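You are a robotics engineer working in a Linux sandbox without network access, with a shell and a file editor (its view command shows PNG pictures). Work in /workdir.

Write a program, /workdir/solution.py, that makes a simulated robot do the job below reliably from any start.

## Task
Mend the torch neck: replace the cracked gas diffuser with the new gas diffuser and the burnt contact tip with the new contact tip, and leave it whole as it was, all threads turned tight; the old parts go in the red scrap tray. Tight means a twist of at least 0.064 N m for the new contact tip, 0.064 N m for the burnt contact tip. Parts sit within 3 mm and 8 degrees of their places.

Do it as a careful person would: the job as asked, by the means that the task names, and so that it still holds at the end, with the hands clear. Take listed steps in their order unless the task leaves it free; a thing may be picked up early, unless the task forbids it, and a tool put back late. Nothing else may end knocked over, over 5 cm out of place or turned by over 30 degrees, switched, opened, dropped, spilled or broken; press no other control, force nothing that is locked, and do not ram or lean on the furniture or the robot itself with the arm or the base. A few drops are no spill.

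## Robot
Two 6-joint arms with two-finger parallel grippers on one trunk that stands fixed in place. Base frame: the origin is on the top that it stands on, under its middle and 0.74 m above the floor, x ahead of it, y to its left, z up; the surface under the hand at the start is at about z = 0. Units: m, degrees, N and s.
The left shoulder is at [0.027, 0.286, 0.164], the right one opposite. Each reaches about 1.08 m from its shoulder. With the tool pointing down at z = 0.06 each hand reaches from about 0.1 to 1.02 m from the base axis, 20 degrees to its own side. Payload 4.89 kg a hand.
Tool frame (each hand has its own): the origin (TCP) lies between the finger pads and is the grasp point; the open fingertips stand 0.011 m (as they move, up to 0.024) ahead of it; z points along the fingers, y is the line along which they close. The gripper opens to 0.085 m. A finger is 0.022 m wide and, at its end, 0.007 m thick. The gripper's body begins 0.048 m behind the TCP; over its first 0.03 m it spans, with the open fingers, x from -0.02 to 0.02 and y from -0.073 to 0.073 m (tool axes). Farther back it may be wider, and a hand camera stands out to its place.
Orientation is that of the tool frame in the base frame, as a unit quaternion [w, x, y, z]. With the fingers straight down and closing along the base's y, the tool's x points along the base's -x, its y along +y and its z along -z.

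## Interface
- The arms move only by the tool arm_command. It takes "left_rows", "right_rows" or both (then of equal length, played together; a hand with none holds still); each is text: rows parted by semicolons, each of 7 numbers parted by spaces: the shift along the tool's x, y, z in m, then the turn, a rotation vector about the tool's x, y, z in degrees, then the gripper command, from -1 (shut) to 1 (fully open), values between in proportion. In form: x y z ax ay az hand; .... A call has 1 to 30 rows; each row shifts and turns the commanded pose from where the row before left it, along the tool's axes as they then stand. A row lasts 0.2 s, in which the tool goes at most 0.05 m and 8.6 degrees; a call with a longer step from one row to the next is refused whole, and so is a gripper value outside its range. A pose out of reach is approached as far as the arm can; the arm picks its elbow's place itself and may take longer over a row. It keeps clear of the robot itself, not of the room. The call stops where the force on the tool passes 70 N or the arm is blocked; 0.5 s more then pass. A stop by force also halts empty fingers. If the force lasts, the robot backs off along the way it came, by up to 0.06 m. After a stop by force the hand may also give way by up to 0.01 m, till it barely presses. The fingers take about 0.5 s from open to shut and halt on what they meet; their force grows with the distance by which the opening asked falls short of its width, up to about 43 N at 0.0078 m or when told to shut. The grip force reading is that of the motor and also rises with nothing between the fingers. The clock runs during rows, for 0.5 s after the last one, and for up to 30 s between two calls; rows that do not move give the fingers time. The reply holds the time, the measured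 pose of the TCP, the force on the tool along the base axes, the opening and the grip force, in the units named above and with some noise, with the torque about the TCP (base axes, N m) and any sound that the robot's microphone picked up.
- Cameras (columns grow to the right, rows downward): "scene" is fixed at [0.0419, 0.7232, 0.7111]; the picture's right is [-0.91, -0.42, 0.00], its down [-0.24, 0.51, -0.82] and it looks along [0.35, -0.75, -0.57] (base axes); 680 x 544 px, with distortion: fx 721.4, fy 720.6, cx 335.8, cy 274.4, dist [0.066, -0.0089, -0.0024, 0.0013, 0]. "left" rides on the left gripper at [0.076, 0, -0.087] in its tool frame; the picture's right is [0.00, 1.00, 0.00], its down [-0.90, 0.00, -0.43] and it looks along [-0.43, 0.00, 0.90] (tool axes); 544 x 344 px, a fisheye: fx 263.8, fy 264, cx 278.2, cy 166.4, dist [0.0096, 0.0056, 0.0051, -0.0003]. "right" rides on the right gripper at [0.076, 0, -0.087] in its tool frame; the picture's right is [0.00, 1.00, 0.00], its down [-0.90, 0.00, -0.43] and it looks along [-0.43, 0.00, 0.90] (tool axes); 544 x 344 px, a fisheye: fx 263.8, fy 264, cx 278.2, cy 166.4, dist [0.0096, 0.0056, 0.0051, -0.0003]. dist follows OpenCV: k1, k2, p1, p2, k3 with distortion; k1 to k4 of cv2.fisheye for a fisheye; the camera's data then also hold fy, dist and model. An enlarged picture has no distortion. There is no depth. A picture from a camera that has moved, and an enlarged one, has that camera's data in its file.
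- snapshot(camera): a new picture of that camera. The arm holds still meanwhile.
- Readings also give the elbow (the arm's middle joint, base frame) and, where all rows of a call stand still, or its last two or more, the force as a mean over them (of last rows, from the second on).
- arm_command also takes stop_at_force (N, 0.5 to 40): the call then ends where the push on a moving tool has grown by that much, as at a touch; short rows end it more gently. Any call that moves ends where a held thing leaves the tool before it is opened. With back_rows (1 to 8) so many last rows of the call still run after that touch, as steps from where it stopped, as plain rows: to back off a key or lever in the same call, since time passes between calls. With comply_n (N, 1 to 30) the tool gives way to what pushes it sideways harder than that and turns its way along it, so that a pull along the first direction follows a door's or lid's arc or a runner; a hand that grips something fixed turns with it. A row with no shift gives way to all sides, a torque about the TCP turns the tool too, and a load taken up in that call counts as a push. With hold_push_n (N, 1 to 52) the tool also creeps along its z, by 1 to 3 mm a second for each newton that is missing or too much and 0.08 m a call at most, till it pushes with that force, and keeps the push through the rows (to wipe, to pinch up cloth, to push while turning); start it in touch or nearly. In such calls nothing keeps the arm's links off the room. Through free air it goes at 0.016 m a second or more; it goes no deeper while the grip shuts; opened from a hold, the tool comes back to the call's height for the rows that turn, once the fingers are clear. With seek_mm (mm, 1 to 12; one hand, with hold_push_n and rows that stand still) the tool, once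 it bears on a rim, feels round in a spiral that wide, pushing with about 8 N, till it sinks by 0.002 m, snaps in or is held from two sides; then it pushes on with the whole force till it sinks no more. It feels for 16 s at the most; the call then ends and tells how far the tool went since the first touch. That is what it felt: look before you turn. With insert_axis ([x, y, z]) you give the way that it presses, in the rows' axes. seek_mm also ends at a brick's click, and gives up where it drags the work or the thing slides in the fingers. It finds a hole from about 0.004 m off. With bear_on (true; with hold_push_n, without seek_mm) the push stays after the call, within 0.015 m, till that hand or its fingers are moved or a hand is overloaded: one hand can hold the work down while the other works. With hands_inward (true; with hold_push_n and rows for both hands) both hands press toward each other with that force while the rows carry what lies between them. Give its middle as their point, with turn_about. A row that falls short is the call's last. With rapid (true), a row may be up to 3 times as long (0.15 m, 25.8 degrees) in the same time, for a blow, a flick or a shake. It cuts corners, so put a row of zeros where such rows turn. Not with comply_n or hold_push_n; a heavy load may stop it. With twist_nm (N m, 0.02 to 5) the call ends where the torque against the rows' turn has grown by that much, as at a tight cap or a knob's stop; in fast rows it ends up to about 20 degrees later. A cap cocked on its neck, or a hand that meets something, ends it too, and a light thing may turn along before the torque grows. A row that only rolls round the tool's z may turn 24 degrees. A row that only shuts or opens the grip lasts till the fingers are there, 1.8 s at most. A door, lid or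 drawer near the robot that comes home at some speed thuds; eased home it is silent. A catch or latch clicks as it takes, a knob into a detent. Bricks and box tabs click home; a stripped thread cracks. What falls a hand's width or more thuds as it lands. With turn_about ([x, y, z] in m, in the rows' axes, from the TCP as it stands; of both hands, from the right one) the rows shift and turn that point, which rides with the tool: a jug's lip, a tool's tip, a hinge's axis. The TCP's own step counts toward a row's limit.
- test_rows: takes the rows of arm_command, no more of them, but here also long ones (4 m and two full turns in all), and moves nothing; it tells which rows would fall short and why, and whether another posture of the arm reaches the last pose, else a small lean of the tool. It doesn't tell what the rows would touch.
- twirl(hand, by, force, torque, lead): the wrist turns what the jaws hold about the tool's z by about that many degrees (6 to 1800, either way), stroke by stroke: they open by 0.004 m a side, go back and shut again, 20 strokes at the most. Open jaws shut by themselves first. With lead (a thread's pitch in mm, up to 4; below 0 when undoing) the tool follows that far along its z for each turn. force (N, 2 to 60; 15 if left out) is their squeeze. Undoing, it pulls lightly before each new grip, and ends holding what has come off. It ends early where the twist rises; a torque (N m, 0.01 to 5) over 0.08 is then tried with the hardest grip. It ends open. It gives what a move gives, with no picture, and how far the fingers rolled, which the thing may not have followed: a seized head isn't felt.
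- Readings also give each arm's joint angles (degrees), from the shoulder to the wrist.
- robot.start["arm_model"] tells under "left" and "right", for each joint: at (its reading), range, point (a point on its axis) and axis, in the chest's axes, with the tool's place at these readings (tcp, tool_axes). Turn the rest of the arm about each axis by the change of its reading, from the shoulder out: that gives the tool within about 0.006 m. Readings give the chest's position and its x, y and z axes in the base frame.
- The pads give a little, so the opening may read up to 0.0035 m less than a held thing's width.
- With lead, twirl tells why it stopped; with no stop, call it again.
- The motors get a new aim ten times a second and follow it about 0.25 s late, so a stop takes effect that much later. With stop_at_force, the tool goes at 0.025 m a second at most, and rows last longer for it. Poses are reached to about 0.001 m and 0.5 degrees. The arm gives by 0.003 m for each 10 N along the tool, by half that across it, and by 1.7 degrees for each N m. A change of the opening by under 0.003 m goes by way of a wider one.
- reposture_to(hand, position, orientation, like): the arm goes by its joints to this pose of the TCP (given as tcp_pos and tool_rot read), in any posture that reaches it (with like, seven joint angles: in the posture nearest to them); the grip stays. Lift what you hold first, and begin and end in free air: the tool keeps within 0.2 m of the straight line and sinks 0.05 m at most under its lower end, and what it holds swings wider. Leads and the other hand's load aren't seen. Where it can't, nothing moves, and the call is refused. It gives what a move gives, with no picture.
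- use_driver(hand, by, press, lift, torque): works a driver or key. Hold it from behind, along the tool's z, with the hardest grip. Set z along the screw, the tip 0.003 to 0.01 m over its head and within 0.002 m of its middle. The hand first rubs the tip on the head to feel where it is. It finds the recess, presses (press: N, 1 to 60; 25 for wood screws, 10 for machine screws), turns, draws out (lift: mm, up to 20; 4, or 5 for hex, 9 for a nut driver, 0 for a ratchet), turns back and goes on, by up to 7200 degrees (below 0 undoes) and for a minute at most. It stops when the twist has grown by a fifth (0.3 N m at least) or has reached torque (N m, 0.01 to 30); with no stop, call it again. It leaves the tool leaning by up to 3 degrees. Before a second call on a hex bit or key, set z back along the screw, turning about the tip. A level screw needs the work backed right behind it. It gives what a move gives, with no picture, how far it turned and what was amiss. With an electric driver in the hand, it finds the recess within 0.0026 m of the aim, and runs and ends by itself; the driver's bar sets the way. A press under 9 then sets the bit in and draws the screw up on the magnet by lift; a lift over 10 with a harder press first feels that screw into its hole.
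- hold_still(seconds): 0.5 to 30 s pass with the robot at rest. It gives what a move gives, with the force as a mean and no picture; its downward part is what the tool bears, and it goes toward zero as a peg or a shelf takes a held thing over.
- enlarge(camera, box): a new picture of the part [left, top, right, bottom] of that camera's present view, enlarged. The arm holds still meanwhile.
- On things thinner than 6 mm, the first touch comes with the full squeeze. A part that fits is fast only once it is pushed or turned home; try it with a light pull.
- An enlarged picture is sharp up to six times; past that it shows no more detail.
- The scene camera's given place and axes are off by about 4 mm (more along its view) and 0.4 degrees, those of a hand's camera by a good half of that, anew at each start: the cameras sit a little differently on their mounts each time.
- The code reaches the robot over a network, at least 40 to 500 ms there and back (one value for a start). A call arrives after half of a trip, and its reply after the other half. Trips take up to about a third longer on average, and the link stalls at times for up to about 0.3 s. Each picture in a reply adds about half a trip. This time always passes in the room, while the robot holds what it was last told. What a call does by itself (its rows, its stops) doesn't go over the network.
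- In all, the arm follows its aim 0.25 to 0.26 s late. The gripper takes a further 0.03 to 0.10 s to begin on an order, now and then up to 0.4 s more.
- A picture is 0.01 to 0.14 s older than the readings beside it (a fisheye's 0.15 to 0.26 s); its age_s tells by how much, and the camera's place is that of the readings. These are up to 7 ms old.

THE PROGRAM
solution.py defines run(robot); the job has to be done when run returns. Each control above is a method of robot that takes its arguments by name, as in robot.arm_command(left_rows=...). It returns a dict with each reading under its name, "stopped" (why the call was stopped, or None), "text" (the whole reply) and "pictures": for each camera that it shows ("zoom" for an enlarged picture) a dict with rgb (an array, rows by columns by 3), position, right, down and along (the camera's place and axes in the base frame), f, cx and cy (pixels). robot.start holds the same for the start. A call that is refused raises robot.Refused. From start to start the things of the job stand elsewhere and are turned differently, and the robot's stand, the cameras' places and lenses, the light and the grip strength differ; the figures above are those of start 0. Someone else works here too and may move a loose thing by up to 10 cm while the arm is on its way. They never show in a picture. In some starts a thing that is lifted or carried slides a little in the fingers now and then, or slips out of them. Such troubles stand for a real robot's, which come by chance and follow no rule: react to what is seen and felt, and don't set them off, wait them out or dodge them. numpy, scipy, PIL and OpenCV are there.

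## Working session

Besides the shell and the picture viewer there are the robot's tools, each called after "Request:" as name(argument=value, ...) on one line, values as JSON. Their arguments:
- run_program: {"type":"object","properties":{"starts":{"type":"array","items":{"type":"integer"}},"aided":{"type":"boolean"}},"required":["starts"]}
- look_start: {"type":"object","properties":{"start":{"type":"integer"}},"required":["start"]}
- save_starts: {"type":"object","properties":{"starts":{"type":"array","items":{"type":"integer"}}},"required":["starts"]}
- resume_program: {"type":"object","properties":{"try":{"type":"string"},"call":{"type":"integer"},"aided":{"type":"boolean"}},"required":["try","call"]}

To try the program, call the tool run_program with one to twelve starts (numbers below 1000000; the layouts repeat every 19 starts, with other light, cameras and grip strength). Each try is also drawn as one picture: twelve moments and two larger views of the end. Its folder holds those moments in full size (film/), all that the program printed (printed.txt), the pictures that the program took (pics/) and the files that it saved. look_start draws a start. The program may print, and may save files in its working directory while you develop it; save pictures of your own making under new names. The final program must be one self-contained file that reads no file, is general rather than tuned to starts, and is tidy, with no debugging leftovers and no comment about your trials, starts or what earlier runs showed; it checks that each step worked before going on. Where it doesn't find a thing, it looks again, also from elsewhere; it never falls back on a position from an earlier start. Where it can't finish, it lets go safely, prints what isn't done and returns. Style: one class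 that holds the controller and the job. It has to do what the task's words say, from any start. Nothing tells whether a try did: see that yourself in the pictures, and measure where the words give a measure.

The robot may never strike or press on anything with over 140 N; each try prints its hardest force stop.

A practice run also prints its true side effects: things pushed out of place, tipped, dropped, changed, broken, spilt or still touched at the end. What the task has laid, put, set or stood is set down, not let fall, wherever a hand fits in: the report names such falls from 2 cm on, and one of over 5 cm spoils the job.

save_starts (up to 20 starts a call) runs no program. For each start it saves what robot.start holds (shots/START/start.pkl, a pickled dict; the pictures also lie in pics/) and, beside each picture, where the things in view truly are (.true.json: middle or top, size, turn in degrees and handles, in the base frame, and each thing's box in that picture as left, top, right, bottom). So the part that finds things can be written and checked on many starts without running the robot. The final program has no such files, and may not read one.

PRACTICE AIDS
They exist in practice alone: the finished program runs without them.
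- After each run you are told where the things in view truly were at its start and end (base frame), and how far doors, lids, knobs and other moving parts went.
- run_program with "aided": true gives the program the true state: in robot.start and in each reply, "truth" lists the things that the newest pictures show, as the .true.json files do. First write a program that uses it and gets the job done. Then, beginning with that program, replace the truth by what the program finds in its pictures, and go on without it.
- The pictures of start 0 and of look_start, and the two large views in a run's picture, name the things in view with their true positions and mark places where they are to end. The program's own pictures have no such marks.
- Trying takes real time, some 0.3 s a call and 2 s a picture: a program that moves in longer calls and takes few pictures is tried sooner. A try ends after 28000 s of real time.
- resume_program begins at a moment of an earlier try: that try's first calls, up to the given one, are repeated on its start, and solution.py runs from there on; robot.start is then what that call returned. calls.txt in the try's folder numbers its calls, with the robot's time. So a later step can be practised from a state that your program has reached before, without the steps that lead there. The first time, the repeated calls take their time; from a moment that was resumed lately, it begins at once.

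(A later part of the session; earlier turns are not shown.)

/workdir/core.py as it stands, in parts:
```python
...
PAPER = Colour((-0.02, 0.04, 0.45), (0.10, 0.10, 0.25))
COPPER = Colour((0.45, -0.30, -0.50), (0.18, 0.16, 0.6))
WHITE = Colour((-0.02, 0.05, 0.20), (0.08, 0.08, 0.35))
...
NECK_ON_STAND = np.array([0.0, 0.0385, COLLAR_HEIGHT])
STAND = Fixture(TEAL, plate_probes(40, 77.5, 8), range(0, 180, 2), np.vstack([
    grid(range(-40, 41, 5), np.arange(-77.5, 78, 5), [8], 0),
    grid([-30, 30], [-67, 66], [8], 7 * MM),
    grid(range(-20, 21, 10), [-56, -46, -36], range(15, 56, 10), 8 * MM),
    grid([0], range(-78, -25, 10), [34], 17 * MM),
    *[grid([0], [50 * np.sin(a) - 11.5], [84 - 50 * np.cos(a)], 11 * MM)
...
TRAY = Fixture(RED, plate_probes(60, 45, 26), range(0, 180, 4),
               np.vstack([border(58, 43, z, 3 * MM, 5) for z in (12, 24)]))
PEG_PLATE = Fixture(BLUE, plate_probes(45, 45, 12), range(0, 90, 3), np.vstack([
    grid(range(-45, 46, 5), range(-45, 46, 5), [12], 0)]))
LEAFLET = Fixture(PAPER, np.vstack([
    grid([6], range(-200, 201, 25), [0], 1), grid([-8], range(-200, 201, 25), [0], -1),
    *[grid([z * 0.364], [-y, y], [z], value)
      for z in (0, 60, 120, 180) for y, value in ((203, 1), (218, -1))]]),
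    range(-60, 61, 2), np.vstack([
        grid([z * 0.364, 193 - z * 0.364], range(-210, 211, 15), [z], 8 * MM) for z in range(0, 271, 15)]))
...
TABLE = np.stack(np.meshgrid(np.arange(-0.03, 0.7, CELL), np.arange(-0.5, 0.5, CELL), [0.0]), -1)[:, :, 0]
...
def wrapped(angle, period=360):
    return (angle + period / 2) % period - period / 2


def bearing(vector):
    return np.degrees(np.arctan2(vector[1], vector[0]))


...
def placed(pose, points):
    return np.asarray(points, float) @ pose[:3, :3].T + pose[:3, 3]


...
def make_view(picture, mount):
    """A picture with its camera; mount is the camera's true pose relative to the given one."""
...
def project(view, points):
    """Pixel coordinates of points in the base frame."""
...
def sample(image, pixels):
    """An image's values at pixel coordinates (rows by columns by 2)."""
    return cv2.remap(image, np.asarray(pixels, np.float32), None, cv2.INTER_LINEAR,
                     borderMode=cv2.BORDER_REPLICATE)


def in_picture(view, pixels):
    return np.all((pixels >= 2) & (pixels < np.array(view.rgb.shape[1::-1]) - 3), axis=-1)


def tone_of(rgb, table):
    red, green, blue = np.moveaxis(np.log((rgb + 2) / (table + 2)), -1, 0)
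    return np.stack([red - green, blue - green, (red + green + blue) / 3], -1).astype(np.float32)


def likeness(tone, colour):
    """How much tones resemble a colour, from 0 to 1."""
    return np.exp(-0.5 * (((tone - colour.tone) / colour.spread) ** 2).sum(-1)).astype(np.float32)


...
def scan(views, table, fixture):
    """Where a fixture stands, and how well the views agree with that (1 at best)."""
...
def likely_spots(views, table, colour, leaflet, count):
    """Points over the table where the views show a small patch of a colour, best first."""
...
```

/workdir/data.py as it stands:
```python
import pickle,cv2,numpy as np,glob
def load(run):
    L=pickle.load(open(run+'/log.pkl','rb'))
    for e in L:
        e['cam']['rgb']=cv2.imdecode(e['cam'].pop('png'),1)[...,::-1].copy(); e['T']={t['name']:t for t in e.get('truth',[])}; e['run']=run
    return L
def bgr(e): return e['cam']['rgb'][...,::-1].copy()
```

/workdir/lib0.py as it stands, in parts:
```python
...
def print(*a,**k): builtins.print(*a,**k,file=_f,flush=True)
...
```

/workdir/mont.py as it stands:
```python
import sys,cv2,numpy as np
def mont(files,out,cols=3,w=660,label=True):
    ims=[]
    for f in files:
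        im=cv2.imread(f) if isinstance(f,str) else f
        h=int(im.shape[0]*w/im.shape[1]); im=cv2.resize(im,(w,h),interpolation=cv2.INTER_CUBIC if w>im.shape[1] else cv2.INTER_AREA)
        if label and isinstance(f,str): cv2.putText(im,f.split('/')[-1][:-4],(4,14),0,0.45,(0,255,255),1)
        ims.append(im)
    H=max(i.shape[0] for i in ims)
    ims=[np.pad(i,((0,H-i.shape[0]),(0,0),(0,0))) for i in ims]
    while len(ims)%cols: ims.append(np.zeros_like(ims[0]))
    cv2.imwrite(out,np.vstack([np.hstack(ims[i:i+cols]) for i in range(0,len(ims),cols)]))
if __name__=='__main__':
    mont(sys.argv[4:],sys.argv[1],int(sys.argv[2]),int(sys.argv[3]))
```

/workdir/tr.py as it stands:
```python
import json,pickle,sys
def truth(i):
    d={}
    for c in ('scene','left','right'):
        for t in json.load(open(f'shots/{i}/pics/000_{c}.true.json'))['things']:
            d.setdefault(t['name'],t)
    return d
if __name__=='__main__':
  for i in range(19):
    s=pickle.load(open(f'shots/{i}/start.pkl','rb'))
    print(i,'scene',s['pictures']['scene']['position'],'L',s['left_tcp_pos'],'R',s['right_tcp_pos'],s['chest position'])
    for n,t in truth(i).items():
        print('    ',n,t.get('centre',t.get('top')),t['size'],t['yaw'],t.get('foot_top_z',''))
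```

Request:
run_program(starts=[191,193,194,196,197,198,199,200,201,204,205,208], aided=true)

```text
start 191: the program ran to its end; ended at 24 s after 14 calls; force stops 0; side effects: none; picture: runs/020_start191/film.png
truly, at the start (base frame, m): new gas diffuser middle [0.347, 0.031, 0.011], turned 159.0 degrees; new contact tip middle [0.104, 0.135, 0.019], turned -149.0 degrees; gas nozzle middle [0.275, -0.05, 0.152], turned -90.0 degrees; burnt contact tip middle [0.275, -0.05, 0.169], turned -90.0 degrees; red scrap tray top [0.368, -0.273, 0.004], turned -79.0 degrees; leaflet middle [0.51, 0.03, 0.133], turned -96.0 degrees; red scrap tray middle [0.368, -0.273, 0.013], turned -79.0 degrees
truly, at the end (base frame, m): new gas diffuser middle [0.347, 0.031, 0.011], turned 159.0 degrees; new contact tip middle [0.104, 0.135, 0.019], turned -149.0 degrees; gas nozzle middle [0.275, -0.05, 0.152], turned -90.0 degrees; burnt contact tip middle [0.275, -0.05, 0.169], turned -90.0 degrees; red scrap tray top [0.368, -0.273, 0.004], turned -79.0 degrees; leaflet middle [0.51, 0.03, 0.133], turned -96.0 degrees

start 193: the program ran to its end; ended at 25 s after 14 calls; force stops 0; side effects: none; picture: runs/020_start193/film.png
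truly, at the start (base frame, m): new gas diffuser middle [0.15, -0.001, 0.011], turned 121.0 degrees; new contact tip middle [0.222, 0.025, 0.019], turned -84.0 degrees; gas nozzle middle [0.225, -0.05, 0.152], turned -90.0 degrees; burnt contact tip middle [0.225, -0.05, 0.169], turned -90.0 degrees; red scrap tray top [0.257, -0.312, 0.004], turned -83.0 degrees; leaflet middle [0.434, 0.012, 0.133], turned -93.0 degrees
truly, at the end (base frame, m): new gas diffuser middle [0.15, -0.001, 0.011], turned 121.0 degrees; new contact tip middle [0.222, 0.025, 0.019], turned -84.0 degrees; gas nozzle middle [0.225, -0.05, 0.152], turned -90.0 degrees; burnt contact tip middle [0.225, -0.05, 0.169], turned -90.0 degrees; red scrap tray top [0.257, -0.312, 0.004], turned -83.0 degrees; leaflet middle [0.434, 0.012, 0.133], turned -93.0 degrees

start 194: the program ran to its end; ended at 23 s after 14 calls; force stops 0; side effects: none; picture: runs/020_start194/film.png
truly, at the start (base frame, m): new gas diffuser middle [0.25, 0.054, 0.019], turned -6.0 degrees; new contact tip middle [0.197, 0.15, 0.019], turned 133.0 degrees; gas nozzle middle [0.275, 0.05, 0.152], turned -90.0 degrees; burnt contact tip middle [0.275, 0.05, 0.169], turned -90.0 degrees; red scrap tray top [0.162, -0.199, 0.004], turned -80.0 degrees; leaflet middle [0.49, 0.085, 0.133], turned -97.0 degrees
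truly, at the end (base frame, m): new gas diffuser middle [0.25, 0.054, 0.019], turned -6.0 degrees; new contact tip middle [0.197, 0.15, 0.019], turned 133.0 degrees; gas nozzle middle [0.275, 0.05, 0.152], turned -90.0 degrees; burnt contact tip middle [0.275, 0.05, 0.169], turned -90.0 degrees; red scrap tray top [0.162, -0.199, 0.004], turned -80.0 degrees; leaflet middle [0.49, 0.085, 0.133], turned -97.0 degrees

start 196: the program ran to its end; ended at 27 s after 14 calls; force stops 0; side effects: none; picture: runs/020_start196/film.png
truly, at the start (base frame, m): new gas diffuser middle [0.341, 0.187, 0.011], turned -33.0 degrees; new contact tip middle [0.127, -0.059, 0.019], turned 65.0 degrees; gas nozzle middle [0.275, 0.0, 0.152], turned -90.0 degrees; burnt contact tip middle [0.275, 0.0, 0.169], turned -90.0 degrees; red scrap tray top [0.236, -0.235, 0.004], turned -112.0 degrees; leaflet middle [0.552, -0.101, 0.133], turned -85.0 degrees
truly, at the end (base frame, m): new gas diffuser middle [0.341, 0.187, 0.011], turned -33.0 degrees; new contact tip middle [0.127, -0.059, 0.019], turned 65.0 degrees; gas nozzle middle [0.275, 0.0, 0.152], turned -90.0 degrees; burnt contact tip middle [0.275, 0.0, 0.169], turned -90.0 degrees; red scrap tray top [0.236, -0.235, 0.004], turned -112.0 degrees

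start 197: the program ran to its end; ended at 24 s after 14 calls; force stops 0; side effects: none; picture: runs/020_start197/film.png
truly, at the start (base frame, m): new gas diffuser middle [0.204, 0.135, 0.011], turned 137.0 degrees; new contact tip middle [0.346, -0.016, 0.019], turned 102.0 degrees; gas nozzle middle [0.275, 0.0, 0.152], turned -90.0 degrees; burnt contact tip middle [0.275, 0.0, 0.169], turned -90.0 degrees; red scrap tray top [0.22, -0.206, 0.004], turned -113.0 degrees; leaflet middle [0.539, -0.132, 0.133], turned -70.0 degrees
truly, at the end (base frame, m): new gas diffuser middle [0.204, 0.135, 0.011], turned 137.0 degrees; new contact tip middle [0.346, -0.016, 0.019], turned 102.0 degrees; gas nozzle middle [0.275, 0.0, 0.152], turned -90.0 degrees; burnt contact tip middle [0.275, 0.0, 0.169], turned -90.0 degrees; red scrap tray top [0.22, -0.206, 0.004], turned -113.0 degrees

start 198: the program ran to its end; ended at 27 s after 14 calls; force stops 0; side effects: none; picture: runs/020_start198/film.png
truly, at the start (base frame, m): new gas diffuser middle [0.261, 0.148, 0.023], turned -99.0 degrees; new contact tip middle [0.277, 0.067, 0.019], turned 77.0 degrees; gas nozzle middle [0.275, 0.0, 0.152], turned -90.0 degrees; burnt contact tip middle [0.275, 0.0, 0.169], turned -90.0 degrees; red scrap tray top [0.213, -0.243, 0.004], turned -98.0 degrees; leaflet middle [0.572, 0.023, 0.133], turned -109.0 degrees
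truly, at the end (base frame, m): new gas diffuser middle [0.261, 0.148, 0.023], turned -99.0 degrees; new contact tip middle [0.277, 0.067, 0.019], turned 77.0 degrees; gas nozzle middle [0.275, 0.0, 0.152], turned -90.0 degrees; burnt contact tip middle [0.275, 0.0, 0.169], turned -90.0 degrees; red scrap tray top [0.213, -0.243, 0.004], turned -98.0 degrees; leaflet middle [0.572, 0.023, 0.133], turned -109.0 degrees

start 199: the program ran to its end; ended at 26 s after 14 calls; force stops 0; side effects: none; picture: runs/020_start199/film.png
truly, at the start (base frame, m): new gas diffuser middle [0.364, 0.126, 0.011], turned -11.0 degrees; new contact tip middle [0.391, 0.079, 0.019], turned -173.0 degrees; gas nozzle middle [0.275, 0.1, 0.152], turned -90.0 degrees; burnt contact tip middle [0.275, 0.1, 0.169], turned -90.0 degrees; red scrap tray top [0.313, -0.139, 0.004], turned -104.0 degrees; leaflet middle [0.63, 0.109, 0.133], turned -93.0 degrees
truly, at the end (base frame, m): new gas diffuser middle [0.364, 0.126, 0.011], turned -11.0 degrees; new contact tip middle [0.391, 0.079, 0.019], turned -173.0 degrees; gas nozzle middle [0.275, 0.1, 0.152], turned -90.0 degrees; burnt contact tip middle [0.275, 0.1, 0.169], turned -90.0 degrees; red scrap tray top [0.313, -0.139, 0.004], turned -104.0 degrees

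start 200: the program ran to its end; ended at 24 s after 14 calls; force stops 0; side effects: none; picture: runs/020_start200/film.png
truly, at the start (base frame, m): new gas diffuser middle [0.165, 0.044, 0.009], turned -89.0 degrees; new contact tip middle [0.041, 0.242, 0.019], turned -141.0 degrees; gas nozzle middle [0.225, 0.05, 0.152], turned -90.0 degrees; burnt contact tip middle [0.225, 0.05, 0.169], turned -90.0 degrees; red scrap tray top [0.248, -0.223, 0.004], turned -116.0 degrees; leaflet middle [0.564, 0.011, 0.133], turned -72.0 degrees; electrode carton middle [0.64, 0.52, 0.02], turned -86.0 degrees
truly, at the end (base frame, m): new gas diffuser middle [0.165, 0.044, 0.009], turned -89.0 degrees; new contact tip middle [0.041, 0.242, 0.019], turned -141.0 degrees; gas nozzle middle [0.225, 0.05, 0.152], turned -90.0 degrees; burnt contact tip middle [0.225, 0.05, 0.169], turned -90.0 degrees; red scrap tray top [0.248, -0.223, 0.004], turned -116.0 degrees; leaflet middle [0.564, 0.011, 0.133], turned -72.0 degrees

start 201: the program ran to its end; ended at 29 s after 14 calls; force stops 0; side effects: none; picture: runs/020_start201/film.png
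truly, at the start (base frame, m): new gas diffuser middle [0.116, 0.081, 0.011], turned -81.0 degrees; new contact tip middle [0.26, 0.28, 0.019], turned 49.0 degrees; gas nozzle middle [0.225, -0.05, 0.152], turned -90.0 degrees; burnt contact tip middle [0.225, -0.05, 0.169], turned -90.0 degrees; red scrap tray top [0.35, -0.265, 0.004], turned -97.0 degrees; leaflet middle [0.445, 0.072, 0.133], turned -100.0 degrees; red scrap tray middle [0.35, -0.265, 0.013], turned -97.0 degrees
truly, at the end (base frame, m): new gas diffuser middle [0.116, 0.081, 0.011], turned -81.0 degrees; new contact tip middle [0.26, 0.28, 0.019], turned 49.0 degrees; gas nozzle middle [0.225, -0.05, 0.152], turned -90.0 degrees; burnt contact tip middle [0.225, -0.05, 0.169], turned -90.0 degrees; red scrap tray top [0.35, -0.265, 0.004], turned -97.0 degrees; leaflet middle [0.445, 0.072, 0.133], turned -100.0 degrees

start 204: the program ran to its end; ended at 24 s after 14 calls; force stops 0; side effects: none; picture: runs/020_start204/film.png
truly, at the start (base frame, m): new gas diffuser middle [0.066, 0.163, 0.011], turned -98.0 degrees; new contact tip middle [0.275, 0.309, 0.019], turned -56.0 degrees; gas nozzle middle [0.175, 0.1, 0.152], turned -90.0 degrees; burnt contact tip middle [0.175, 0.1, 0.169], turned -90.0 degrees; red scrap tray top [0.308, 0.104, 0.004], turned 91.0 degrees; leaflet middle [0.519, 0.116, 0.133], turned -104.0 degrees; electrode carton middle [0.59, 0.57, 0.02], turned -86.0 degrees; red scrap tray middle [0.308, 0.104, 0.013], turned 91.0 degrees
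truly, at the end (base frame, m): new gas diffuser middle [0.066, 0.163, 0.011], turned -98.0 degrees; new contact tip middle [0.275, 0.309, 0.019], turned -56.0 degrees; gas nozzle middle [0.175, 0.1, 0.152], turned -90.0 degrees; burnt contact tip middle [0.175, 0.1, 0.169], turned -90.0 degrees; red scrap tray top [0.308, 0.104, 0.004], turned 91.0 degrees; leaflet middle [0.519, 0.116, 0.133], turned -104.0 degrees; red scrap tray middle [0.308, 0.104, 0.013], turned 91.0 degrees

start 205: the program ran to its end; ended at 24 s after 14 calls; force stops 0; side effects: none; picture: runs/020_start205/film.png
truly, at the start (base frame, m): new gas diffuser middle [0.208, 0.181, 0.023], turned 38.0 degrees; new contact tip middle [0.305, 0.082, 0.019], turned -149.0 degrees; gas nozzle middle [0.225, 0.0, 0.152], turned -90.0 degrees; burnt contact tip middle [0.225, 0.0, 0.169], turned -90.0 degrees; red scrap tray top [0.238, -0.224, 0.004], turned -61.0 degrees; leaflet middle [0.534, -0.067, 0.133], turned -108.0 degrees
truly, at the end (base frame, m): new gas diffuser middle [0.208, 0.181, 0.023], turned 38.0 degrees; new contact tip middle [0.305, 0.082, 0.019], turned -149.0 degrees; gas nozzle middle [0.225, 0.0, 0.152], turned -90.0 degrees; burnt contact tip middle [0.225, 0.0, 0.169], turned -90.0 degrees; red scrap tray top [0.238, -0.224, 0.004], turned -61.0 degrees

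start 208: the program ran to its end; ended at 29 s after 14 calls; force stops 0; side effects: none; picture: runs/020_start208/film.png
truly, at the start (base frame, m): new gas diffuser middle [0.296, 0.282, 0.023], turned -19.0 degrees; new contact tip middle [0.182, 0.068, 0.019], turned -155.0 degrees; gas nozzle middle [0.275, 0.1, 0.152], turned -90.0 degrees; burnt contact tip middle [0.275, 0.1, 0.169], turned -90.0 degrees; red scrap tray top [0.327, -0.125, 0.004], turned -61.0 degrees; leaflet middle [0.543, 0.046, 0.133], turned -93.0 degrees
truly, at the end (base frame, m): new gas diffuser middle [0.296, 0.282, 0.023], turned -19.0 degrees; new contact tip middle [0.182, 0.068, 0.019], turned -155.0 degrees; gas nozzle middle [0.275, 0.1, 0.152], turned -90.0 degrees; burnt contact tip middle [0.275, 0.1, 0.169], turned -90.0 degrees; red scrap tray top [0.327, -0.125, 0.004], turned -61.0 degrees; leaflet middle [0.543, 0.046, 0.133], turned -93.0 degrees
```

```bash
cd /workdir; cat > u2.py <<'E'
from core import *
from data import *
from tr import truth
from mont import mont
import time,sys,glob
np.set_printoptions(precision=3,suppress=True,linewidth=200)
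ims=[]
for run in sorted(glob.glob('runs/020_*')):
    r=int(run.split('start')[1]); L=load(run); V=[make_view(e['cam'],np.eye(4)) for e in L if e['tag']=='survey']; T=truth(r%19)
    g=TABLE[70:260:4,40:120:4]
    tab=np.median(np.concatenate([sample(v.rgb,project(v,g))[in_picture(v,project(v,g))] for v in V]),0)
    out=f'{r} {tab.round()}'
    for n,F in (('gas nozzle',STAND),('red scrap tray',TRAY),('peg',PEG_PLATE),('leaflet',LEAFLET)):
        p,s=scan(V,tab,F); q=T.get(n)
        c=placed(p,{'gas nozzle':NECK_ON_STAND,'leaflet':[0.0965,0,0]}.get(n,[0,0,0]))
        if q: out+=' | %s %.2f %s %.0f'%(n[:4],s,((c[:2]-q.get('centre',q.get('top'))[:2])*1000).round(),wrapped(bearing(p[:3,0])-q['yaw']-(0 if F is TRAY else 90),180))
        else: out+=' | peg %.2f'%s
    for n,c in (('new gas diffuser',WHITE),('new contact tip',COPPER)):
        P,s=likely_spots(V,tab,c,p,12); d=np.linalg.norm(P[:,:2]-T[n]['centre'][:2],axis=1)
        out+=' | rank %d %.0f %.2f/%.2f'%(d.argmin(),d.min()*1000,s[d.argmin()],s[int(d.argmin()==0)])
    print(out)
    if r in map(int,sys.argv[1:]):
        for v in V:
            ims.append(v.rgb[...,::-1].astype(np.uint8))
        for v in V:
            ims.append(cv2.cvtColor((255*np.minimum(1,2*likeness(tone_of(v.rgb,tab),PAPER))).astype(np.uint8),cv2.COLOR_GRAY2BGR))
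if ims: mont(ims,'pics/a.png',4,500)
E
python3 u2.py 194 199 200 201
```

```text
191 [163. 159. 142.] | gas  0.72 [4. 3.] 0 | red  0.68 [4. 1.] -1 | peg 0.70 | leaf 0.72 [ 6. -0.] -1 | rank 2 3 0.45/0.50 | rank 0 4 0.50/0.49
193 [132. 132. 128.] | gas  0.75 [-0. -0.] 0 | red  0.64 [-2. -2.] -1 | peg 0.71 | leaf 0.72 [ 1. -5.] 1 | rank 6 412 0.54/0.57 | rank 0 4 0.49/0.48
194 [157. 146. 133.] | gas  0.68 [-2.  2.] 0 | red  0.55 [-3. -1.] 0 | peg 0.66 | leaf 0.59 [ -1. -10.] -1 | rank 3 7 0.39/0.59 | rank 0 3 0.44/0.25
196 [160. 152. 141.] | gas  0.79 [-2.  1.] 0 | red  0.65 [-2. -1.] 0 | peg 0.72 | leaf 0.66 [ 3. -2.] -1 | rank 1 2 0.46/0.54 | rank 0 4 0.51/0.22
197 [163. 159. 150.] | gas  0.76 [-2.  1.] 0 | red  0.59 [-4.  0.] 1 | peg 0.72 | leaf 0.66 [-1.  4.] 0 | rank 10 6 0.36/0.60 | rank 0 1 0.49/0.21
198 [156. 149. 140.] | gas  0.77 [1. 1.] 0 | red  0.60 [3. 1.] 2 | peg 0.63 | leaf 0.68 [  3. -10.] 1 | rank 4 3 0.41/0.52 | rank 1 2 0.37/0.44
199 [141. 137. 126.] | gas  0.70 [-5.  3.] 0 | red  0.59 [-4. -1.] 0 | peg 0.70 | leaf 0.61 [  3. -19.] -1 | rank 2 7 0.45/0.60 | rank 0 4 0.47/0.21
200 [161. 152. 139.] | gas  0.67 [-0. -1.] 0 | red  0.56 [ 1. -4.] 0 | peg 0.67 | leaf 0.72 [10. -1.] 2 | rank 0 4 0.65/0.56 | rank 0 2 0.53/0.24
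201 [173. 165. 155.] | gas  0.72 [ 3. -0.] 0 | red  0.60 [ 1. -1.] 1 | peg 0.65 | leaf 0.50 [ 2. -3.] 2 | rank 8 1 0.39/0.60 | rank 0 3 0.54/0.30
204 [154. 147. 134.] | gas  0.79 [-1. -0.] 0 | red  0.63 [ 1. -1.] 1 | peg 0.69 | leaf 0.57 [ 4. -9.] 0 | rank 2 3 0.41/0.47 | rank 0 2 0.56/0.27
205 [157. 151. 143.] | gas  0.72 [-3.  1.] 0 | red  0.53 [-1.  3.] 1 | peg 0.67 | leaf 0.72 [ 1. -1.] -2 | rank 1 4 0.42/0.50 | rank 1 4 0.43/0.52
208 [170. 162. 147.] | gas  0.79 [-2.  3.] 0 | red  0.63 [-0.  0.] 1 | peg 0.77 | leaf 0.65 [-3. -7.] -1 | rank 1 2 0.42/0.59 | rank 0 2 0.47/0.21
```

View /workdir/pics/a.png

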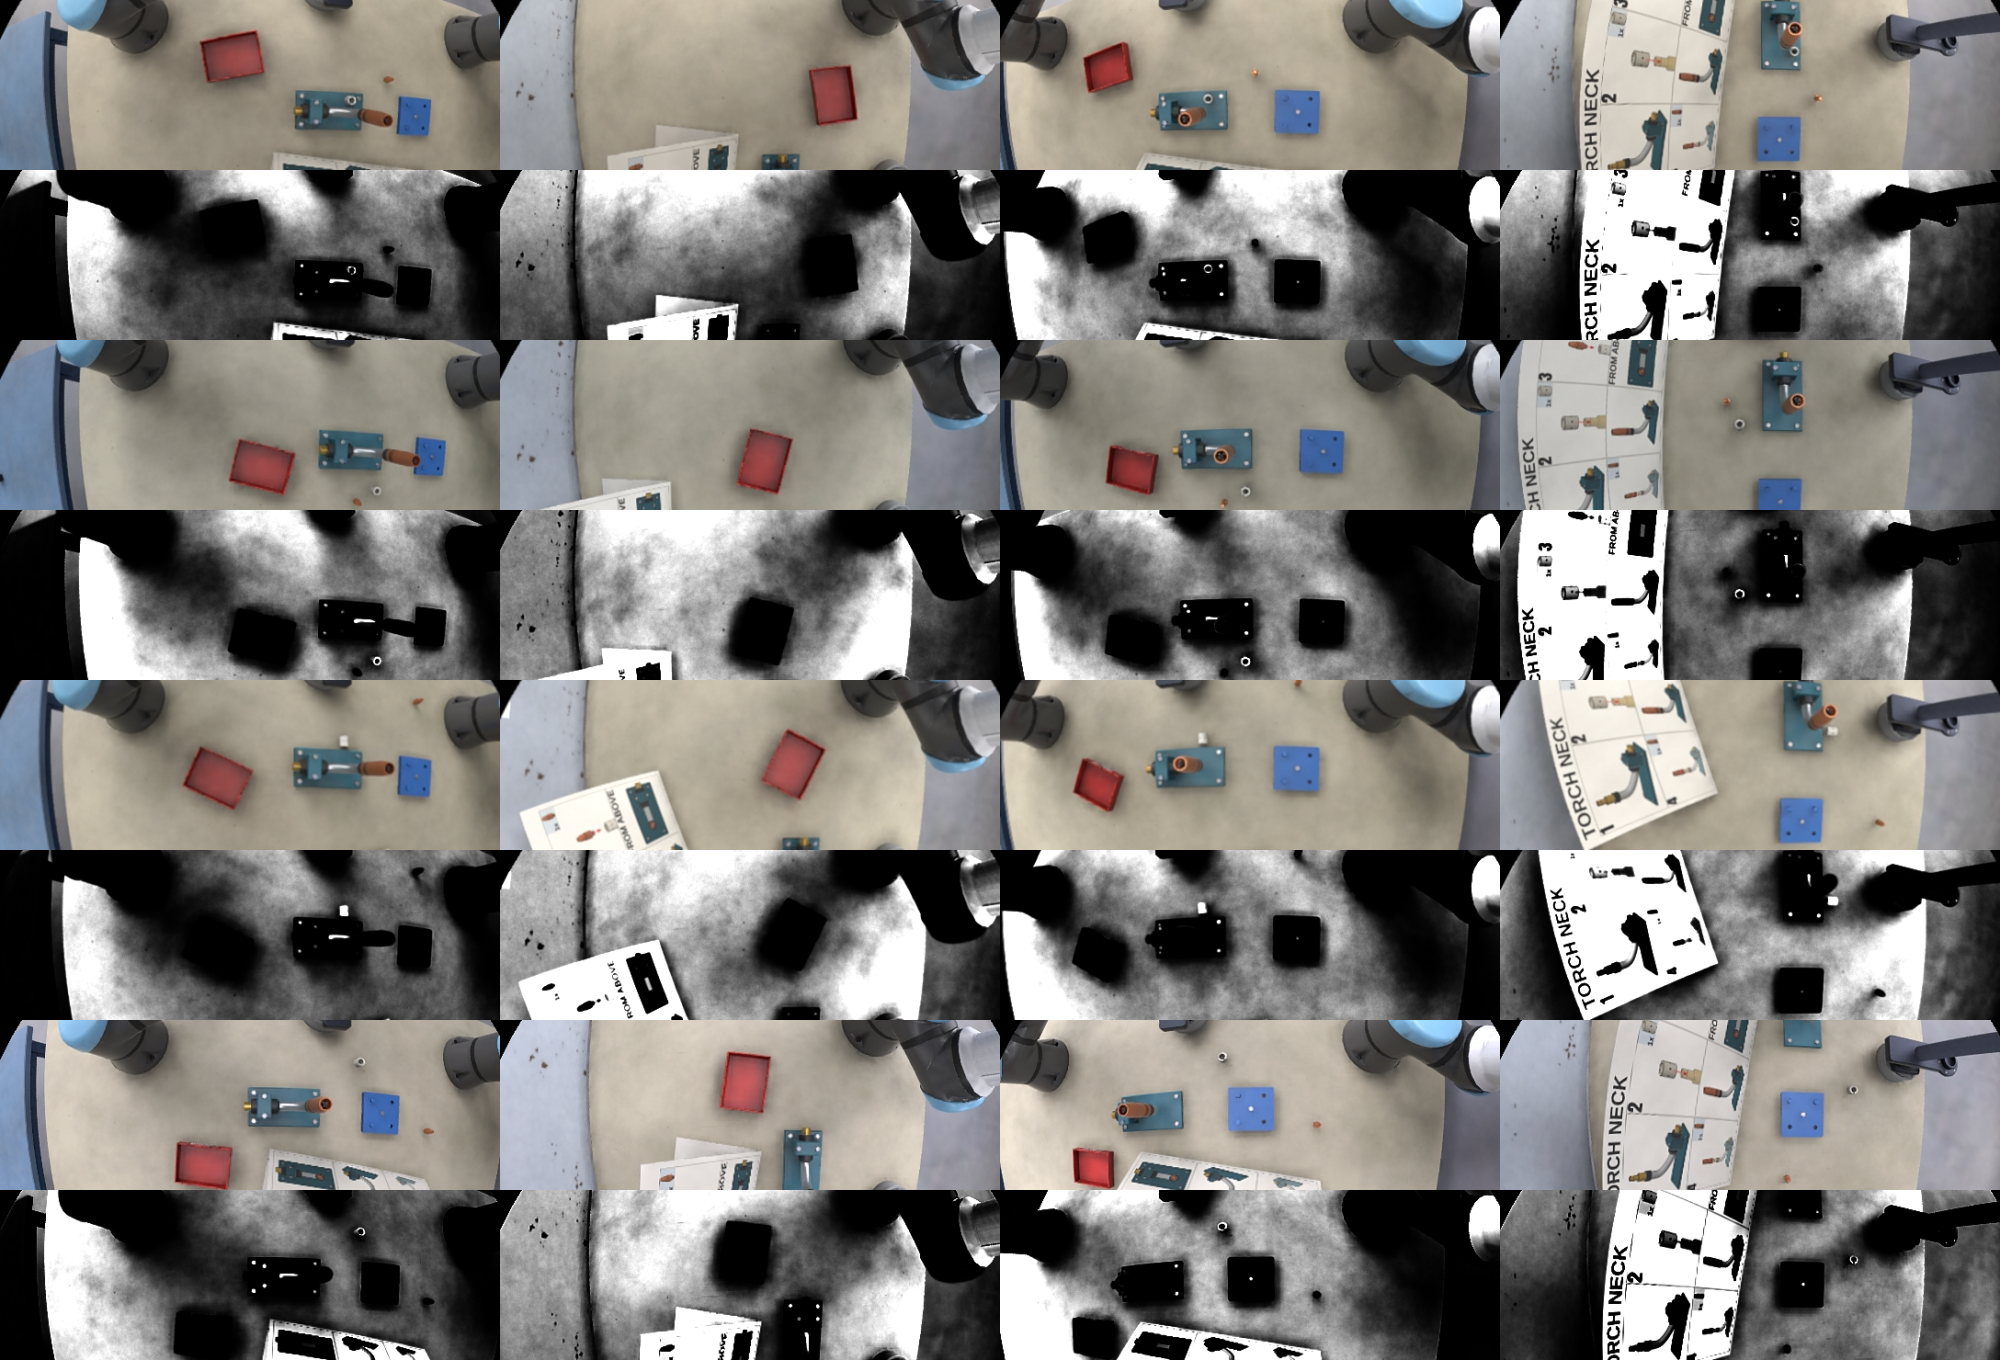

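```bash
cd /workdir && cat core.sh && cat src/a_model.py
```

```text
cat src/a_model.py src/b_vision.py src/c_class.py > core.py 2>/dev/null
"""Mend a welding torch neck: swap its gas diffuser and contact tip, then refit the gas nozzle.

The right arm does the work and sees with its own camera, which it calibrates on the nozzle.
Poses are 4 x 4 matrices in the base frame; lengths are in metres unless marked as mm.
"""
from collections import namedtuple
from itertools import product
from types import SimpleNamespace

import cv2
import numpy as np
from scipy.spatial.distance import cdist
from scipy.spatial.transform import Rotation

MM = 0.001
UP = np.array([0.0, 0.0, 1.0])

# ---------------------------------------------------------------------------------- the things

# A turned part in its own frame (z along its axis from its foot, mm): outer and inner profile and
# the circles that show as edges, all as (z, radius); its hexagon as (z low, z high, across flats);
# its width between the fingers; the height at which it is gripped, and how far ahead of the TCP
# that point then lies; the height of its foot over the torch's collar when it is home.
Shape = namedtuple("Shape", "outer bore rings hexagon width grip ahead seat")
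NOZZLE = Shape(((0, 12.55), (53, 12.55), (77, 9.9)), ((0, 9.8), (53, 9.8), (77, 8)),
               ((0, 12.55), (0, 9.8), (7.2, 12.55), (19.2, 12.55), (77, 9.9), (77, 8)),
               None, 25, 40, 12, 0)
DIFFUSER = Shape(((0, 9), (0.5, 9.4), (21.5, 9.4), (22, 9)),
                 ((0, 7.1), (0.6, 6.4), (21.4, 6.4), (22, 7.1)),
                 ((0.5, 9.4), (0.6, 6.4), (21.5, 9.4), (21.4, 6.4)), None, 19, 11, 17, 22)
TIP = Shape(((0, 4), (6.1, 4), (6.1, 5.7), (28.5, 5.7), (36.8, 3.25)), ((0, 0), (36.8, 0)),
            ((0, 4), (20.5, 5.7), (36.8, 3.25), (36.8, 0.65)), (6.1, 20.5, 12.9), 13, 14, 19, 38.3)
COLLAR_HEIGHT = 0.113
STEM_TOP = 0.0444
THREAD_PITCH_MM = 1.25
TIGHTENING_TORQUE = 0.15
TRAY_FLOOR = 0.004

# Colours as log ratios to the table's (red to green, blue to green, brightness), and their spread.
Colour = namedtuple("Colour", "tone spread")
TEAL = Colour((-0.40, 0.20, -0.35), (0.16, 0.14, 0.5))
BLUE = Colour((-0.60, 0.60, -0.40), (0.25, 0.22, 0.5))
RED = Colour((0.95, 0.10, -0.60), (0.40, 0.18, 0.7))
PAPER = Colour((-0.02, 0.04, 0.45), (0.10, 0.10, 0.25))
COPPER = Colour((0.45, -0.30, -0.50), (0.18, 0.16, 0.6))
WHITE = Colour((-0.02, 0.05, 0.20), (0.08, 0.08, 0.35))
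BURNT = Colour((0.22, -0.01, -1.10), (0.14, 0.10, 0.4))
SCORCHED = Colour((0.10, -0.07, -0.55), (0.09, 0.09, 0.3))


def grid(xs, ys, zs, value):
    """Rows of x, y, z (given in mm) and a value, for every combination."""
    return np.array([(x * MM, y * MM, z * MM, value) for x, y, z in product(xs, ys, zs)])


def border(half_x, half_y, z, value, spacing=20):
    """Rows as from grid, along the sides of a level rectangle."""
    xs, ys = (np.linspace(-half, half, int(2 * half / spacing) + 2) for half in (half_x, half_y))
    return np.vstack([grid(xs, ys[[0, -1]], [z], value), grid(xs[[0, -1]], ys, [z], value)])


def plate_probes(half_x, half_y, z):
    return np.vstack([border(half_x - 3, half_y - 3, z, 1), border(half_x + 4, half_y + 4, z, -1)])


# The larger things, each in its own frame on the table. Probes are points that have the colour (1)
# or lack it (-1); the body is a set of balls (x, y, z, radius) that the hand keeps off.
Fixture = namedtuple("Fixture", "colour probes turns body")
NECK_ON_STAND = np.array([0.0, 0.0385, COLLAR_HEIGHT])
STAND = Fixture(TEAL, plate_probes(40, 77.5, 8), range(0, 180, 2), np.vstack([
    grid(range(-40, 41, 5), np.arange(-77.5, 78, 5), [8], 0),
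    grid([-30, 30], [-67, 66], [8], 7 * MM),
    grid(range(-20, 21, 10), [-56, -46, -36], range(15, 56, 10), 8 * MM),
    grid([0], range(-78, -25, 10), [34], 17 * MM),
    *[grid([0], [50 * np.sin(a) - 11.5], [84 - 50 * np.cos(a)], 11 * MM)
      for a in np.linspace(-0.1, np.pi / 2, 14)],
    grid([0], [38.5], range(94, 108, 4), 13 * MM),
    grid([0], [38.5], range(112, 130, 4), 10 * MM),
    grid([0], [38.5], range(133, 154, 4), 7 * MM)]))
TRAY = Fixture(RED, plate_probes(60, 45, 26), range(0, 180, 4),
               np.vstack([border(58, 43, z, 3 * MM, 5) for z in (12, 24)]))
PEG_PLATE = Fixture(BLUE, plate_probes(45, 45, 12), range(0, 90, 3), np.vstack([
    grid(range(-45, 46, 5), range(-45, 46, 5), [12], 0)]))
LEAFLET = Fixture(PAPER, np.vstack([
    grid([6], range(-200, 201, 25), [0], 1), grid([-8], range(-200, 201, 25), [0], -1),
    *[grid([z * 0.364], [-y, y], [z], value)
      for z in (0, 60, 120, 180) for y, value in ((203, 1), (218, -1))]]),
    range(-60, 61, 2), np.vstack([
        grid([z * 0.364, 193 - z * 0.364], range(-210, 211, 15), [z], 8 * MM) for z in range(0, 271, 15)]))

# ----------------------------------------------------------------------------------- the robot

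OPEN = 0.085
ARM_BASES = {"left": np.array([0.06, 0.42, 0.0]), "right": np.array([0.06, -0.42, 0.0])}
WRIST_BEHIND_TCP = 0.242
WRIST_LINK = 0.1
WRIST_SIDEWAYS = 0.134
ROWS_ABOVE_FINGERS = 185
SURVEY_STATIONS = ((0.30, -0.15, 0), (0.33, -0.14, 90), (0.30, 0.15, 0), (0.33, 0.20, 90))
CELL = 0.003
TABLE = np.stack(np.meshgrid(np.arange(-0.03, 0.7, CELL), np.arange(-0.5, 0.5, CELL), [0.0]), -1)[:, :, 0]


def hand_boxes(opening):
    """Boxes round the hand with a margin (tool frame): lower corners and upper corners."""
    half = opening / 2 / MM
    boxes = np.array([
        (-12, 12, half + 8.5, 17, 24.5), (-13, 13, half + 15, -14, 18), (-18, 18, half + 31, -36, -14),
        (-24, 24, min(half + 46, 78), -56, -35), (-24, 24, 68 + half / 4, -100, -55),
        (-43, 43, 43, -200, -95), (38, 102, 26, -130, -78), (-59, -30, 22, -125, -79)]) * MM
    return boxes[:, [0, 2, 3]] * [1, -1, 1], boxes[:, [1, 2, 4]]


# ------------------------------------------------------------------------------------ geometry

def unit(v):
    v = np.asarray(v, float)
    return v / np.maximum(np.linalg.norm(v, axis=-1, keepdims=True), 1e-12)


def turn(vector):
    """The rotation matrix of a rotation vector in degrees."""
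    return cv2.Rodrigues(np.radians(np.asarray(vector, float)))[0]


def turn_of(matrix):
    """The rotation vector, in degrees, of a rotation matrix."""
    return Rotation.from_matrix(matrix).as_rotvec(degrees=True)


def wrapped(angle, period=360):
    return (angle + period / 2) % period - period / 2


def bearing(vector):
    return np.degrees(np.arctan2(vector[1], vector[0]))


def angle_between(a, b):
    return np.degrees(np.arccos(np.clip(a @ b, -1, 1)))


def pose_of(position=(0, 0, 0), axes=np.eye(3)):
    pose = np.eye(4)
    pose[:3, :3], pose[:3, 3] = axes, position
    return pose


def placed(pose, points):
    return np.asarray(points, float) @ pose[:3, :3].T + pose[:3, 3]


def shifted(pose, by):
    return pose_of(pose[:3, 3] + by, pose[:3, :3])


def backed(pose, distance):
    return shifted(pose, -distance * pose[:3, 2])


def at_height(pose, z):
    return shifted(pose, UP * (z - pose[2, 3]))


def turned(pose, vector, about):
    """The pose turned by a rotation vector (base axes, degrees) about a point."""
    return pose_of(about - turn(vector) @ about, turn(vector)) @ pose


def distance(a, b):
    return np.linalg.norm(a[:3, 3] - b[:3, 3])


def length_of(shape):
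    return shape.outer[-1][0] * MM


def middle_of(shape, pose):
    return placed(pose, UP * length_of(shape) / 2)


def is_standing(pose):
    return abs(pose[2, 2]) > 0.8


def balls_of(shape, pose):
    """A part as a row of balls (x, y, z, radius)."""
    radius = shape.width / 2 * MM
    heights = np.linspace(0.6 * radius, length_of(shape) - 0.6 * radius, 7)
    return np.column_stack([placed(pose, heights[:, None] * UP), np.full(7, 1.1 * radius)])


def resting_poses(shape, point):
    """The ways in which a part can stand or lie with its middle over a point of a level surface."""
    poses = [pose_of(point, turn(a * UP)) for a in range(0, 60, 12 if shape.hexagon else 60)]
    for a in np.arange(0, 180 if shape is DIFFUSER else 360, 0.25 / length_of(shape)):
        axes = turn(a * UP) @ turn([0, 90, 0]) @ turn(30 * UP)
        poses.append(backed(pose_of(point + UP * shape.width / 2 * MM, axes), length_of(shape) / 2))
    return poses


def hand_pose(position, heading, lean=0):
    """The tool pointing down. At heading 0 its camera faces the robot; a lean below 0 lowers it."""
    return pose_of(position, turn(heading * UP) @ turn([0, 180 + lean, 0]))


def pan_of(tool):
    """The angle of the right arm's first joint at a pose of the tool."""
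    wrist = (backed(tool, WRIST_BEHIND_TCP)[:3, 3] - ARM_BASES["right"])[:2]
    return bearing(wrist) - np.degrees(np.arcsin(min(1, WRIST_SIDEWAYS / np.linalg.norm(wrist))))


def heading_of(tool):
    """The tool's heading, counted on the side on which the last joint has its range."""
    pan = pan_of(tool)
    return pan + wrapped(bearing(tool[:3, 1]) - 90 - pan)


def wrist_balls(tool):
    """The right arm's wrist joints as balls (x, y, z, radius)."""
    sideways = turn(pan_of(tool) * UP)[:, 1]
    outer = backed(tool, WRIST_BEHIND_TCP)[:3, 3]
    inner = outer - WRIST_LINK * unit(np.cross(tool[:3, 2], sideways))
    centres = [outer, (outer + inner) / 2, *(inner - k * WRIST_SIDEWAYS * sideways for k in (0, 0.5, 1, 1.4))]
    return np.column_stack([centres, np.full(len(centres), 0.06)])


def between(start, goal, step):
    """Poses on the straight way to goal, at most step and 8 degrees apart."""
    spin = (heading_of(goal) - heading_of(start)) * UP
    rest = turn_of(turn(-spin) @ goal[:3, :3] @ start[:3, :3].T)
    count = int(max(distance(start, goal) / step, (np.linalg.norm(spin) + np.linalg.norm(rest)) / 8)) + 1
    return [pose_of((1 - t) * start[:3, 3] + t * goal[:3, 3], turn(t * spin) @ turn(t * rest) @ start[:3, :3])
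            for t in np.arange(1, count + 1) / count]


def rows_through(poses, opening):
    """The rows that lead from the first pose through the others."""
    steps = [np.linalg.inv(a) @ b for a, b in zip(poses, poses[1:])]
    grip = np.clip(2 * opening / OPEN - 1, -1, 1)
    return ";".join(" ".join(f"{v:.6f}" for v in (*step[:3, 3], *turn_of(step[:3, :3]), grip))
                    for step in steps)


def gaps(tool, opening, obstacles, load=None):
    """The room round each box of the hand, the wrist and the load (balls); below 0 is a collision."""
    low, high = hand_boxes(opening)
    local = placed(np.linalg.inv(tool), obstacles[:, :3])[:, None]
    outside = np.maximum(low - local, local - high)
    away = np.linalg.norm(np.maximum(outside, 0), axis=2) + np.minimum(outside.max(2), 0)
    over_table = tool[2, 3] + np.minimum(low * tool[2, :3], high * tool[2, :3]).sum(1)
    room = list(np.minimum((away - obstacles[:, 3:]).min(0), over_table))
    for balls in (wrist_balls(tool), *([] if load is None else [load])):
        apart = cdist(balls[:, :3], obstacles[:, :3]) - obstacles[:, 3]
        room.append((np.minimum(apart.min(1), balls[:, 2]) - balls[:, 3]).min())
    return np.array(room)


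def grasp_on(shape, pose, heading, lean):
    """The tool's pose round a part, its fingertips off the surface now and once the part stands."""
    tool = backed(hand_pose(placed(pose, UP * shape.grip * MM), heading, lean), shape.ahead * MM)
    axis, foot = pose[:3, 2], pose[:3, 3]
    if shape is DIFFUSER and axis @ tool[:3, 2] > 0:
        axis, foot = -axis, foot + axis * length_of(shape)
    floor = foot[2] if is_standing(pose) else middle_of(shape, pose)[2] - shape.width / 2 * MM
    tips = np.array([[-11, 0, 24], [11, 0, 24]]) * MM
    tool = shifted(tool, UP * max(0, max(floor, 0) + 0.002 - placed(tool, tips)[:, 2].min()))
    return shifted(tool, axis * max(0, 0.004 - ((placed(tool, tips) - foot) @ axis).min()))


def standoff_of(shape, pose, tool):
    """The tool drawn back along its axis until its fingertips are well clear of a part."""
    balls = balls_of(shape, np.linalg.inv(tool) @ pose)
    return backed(tool, 0.033 - (balls[:, 2] - balls[:, 3]).min())
```

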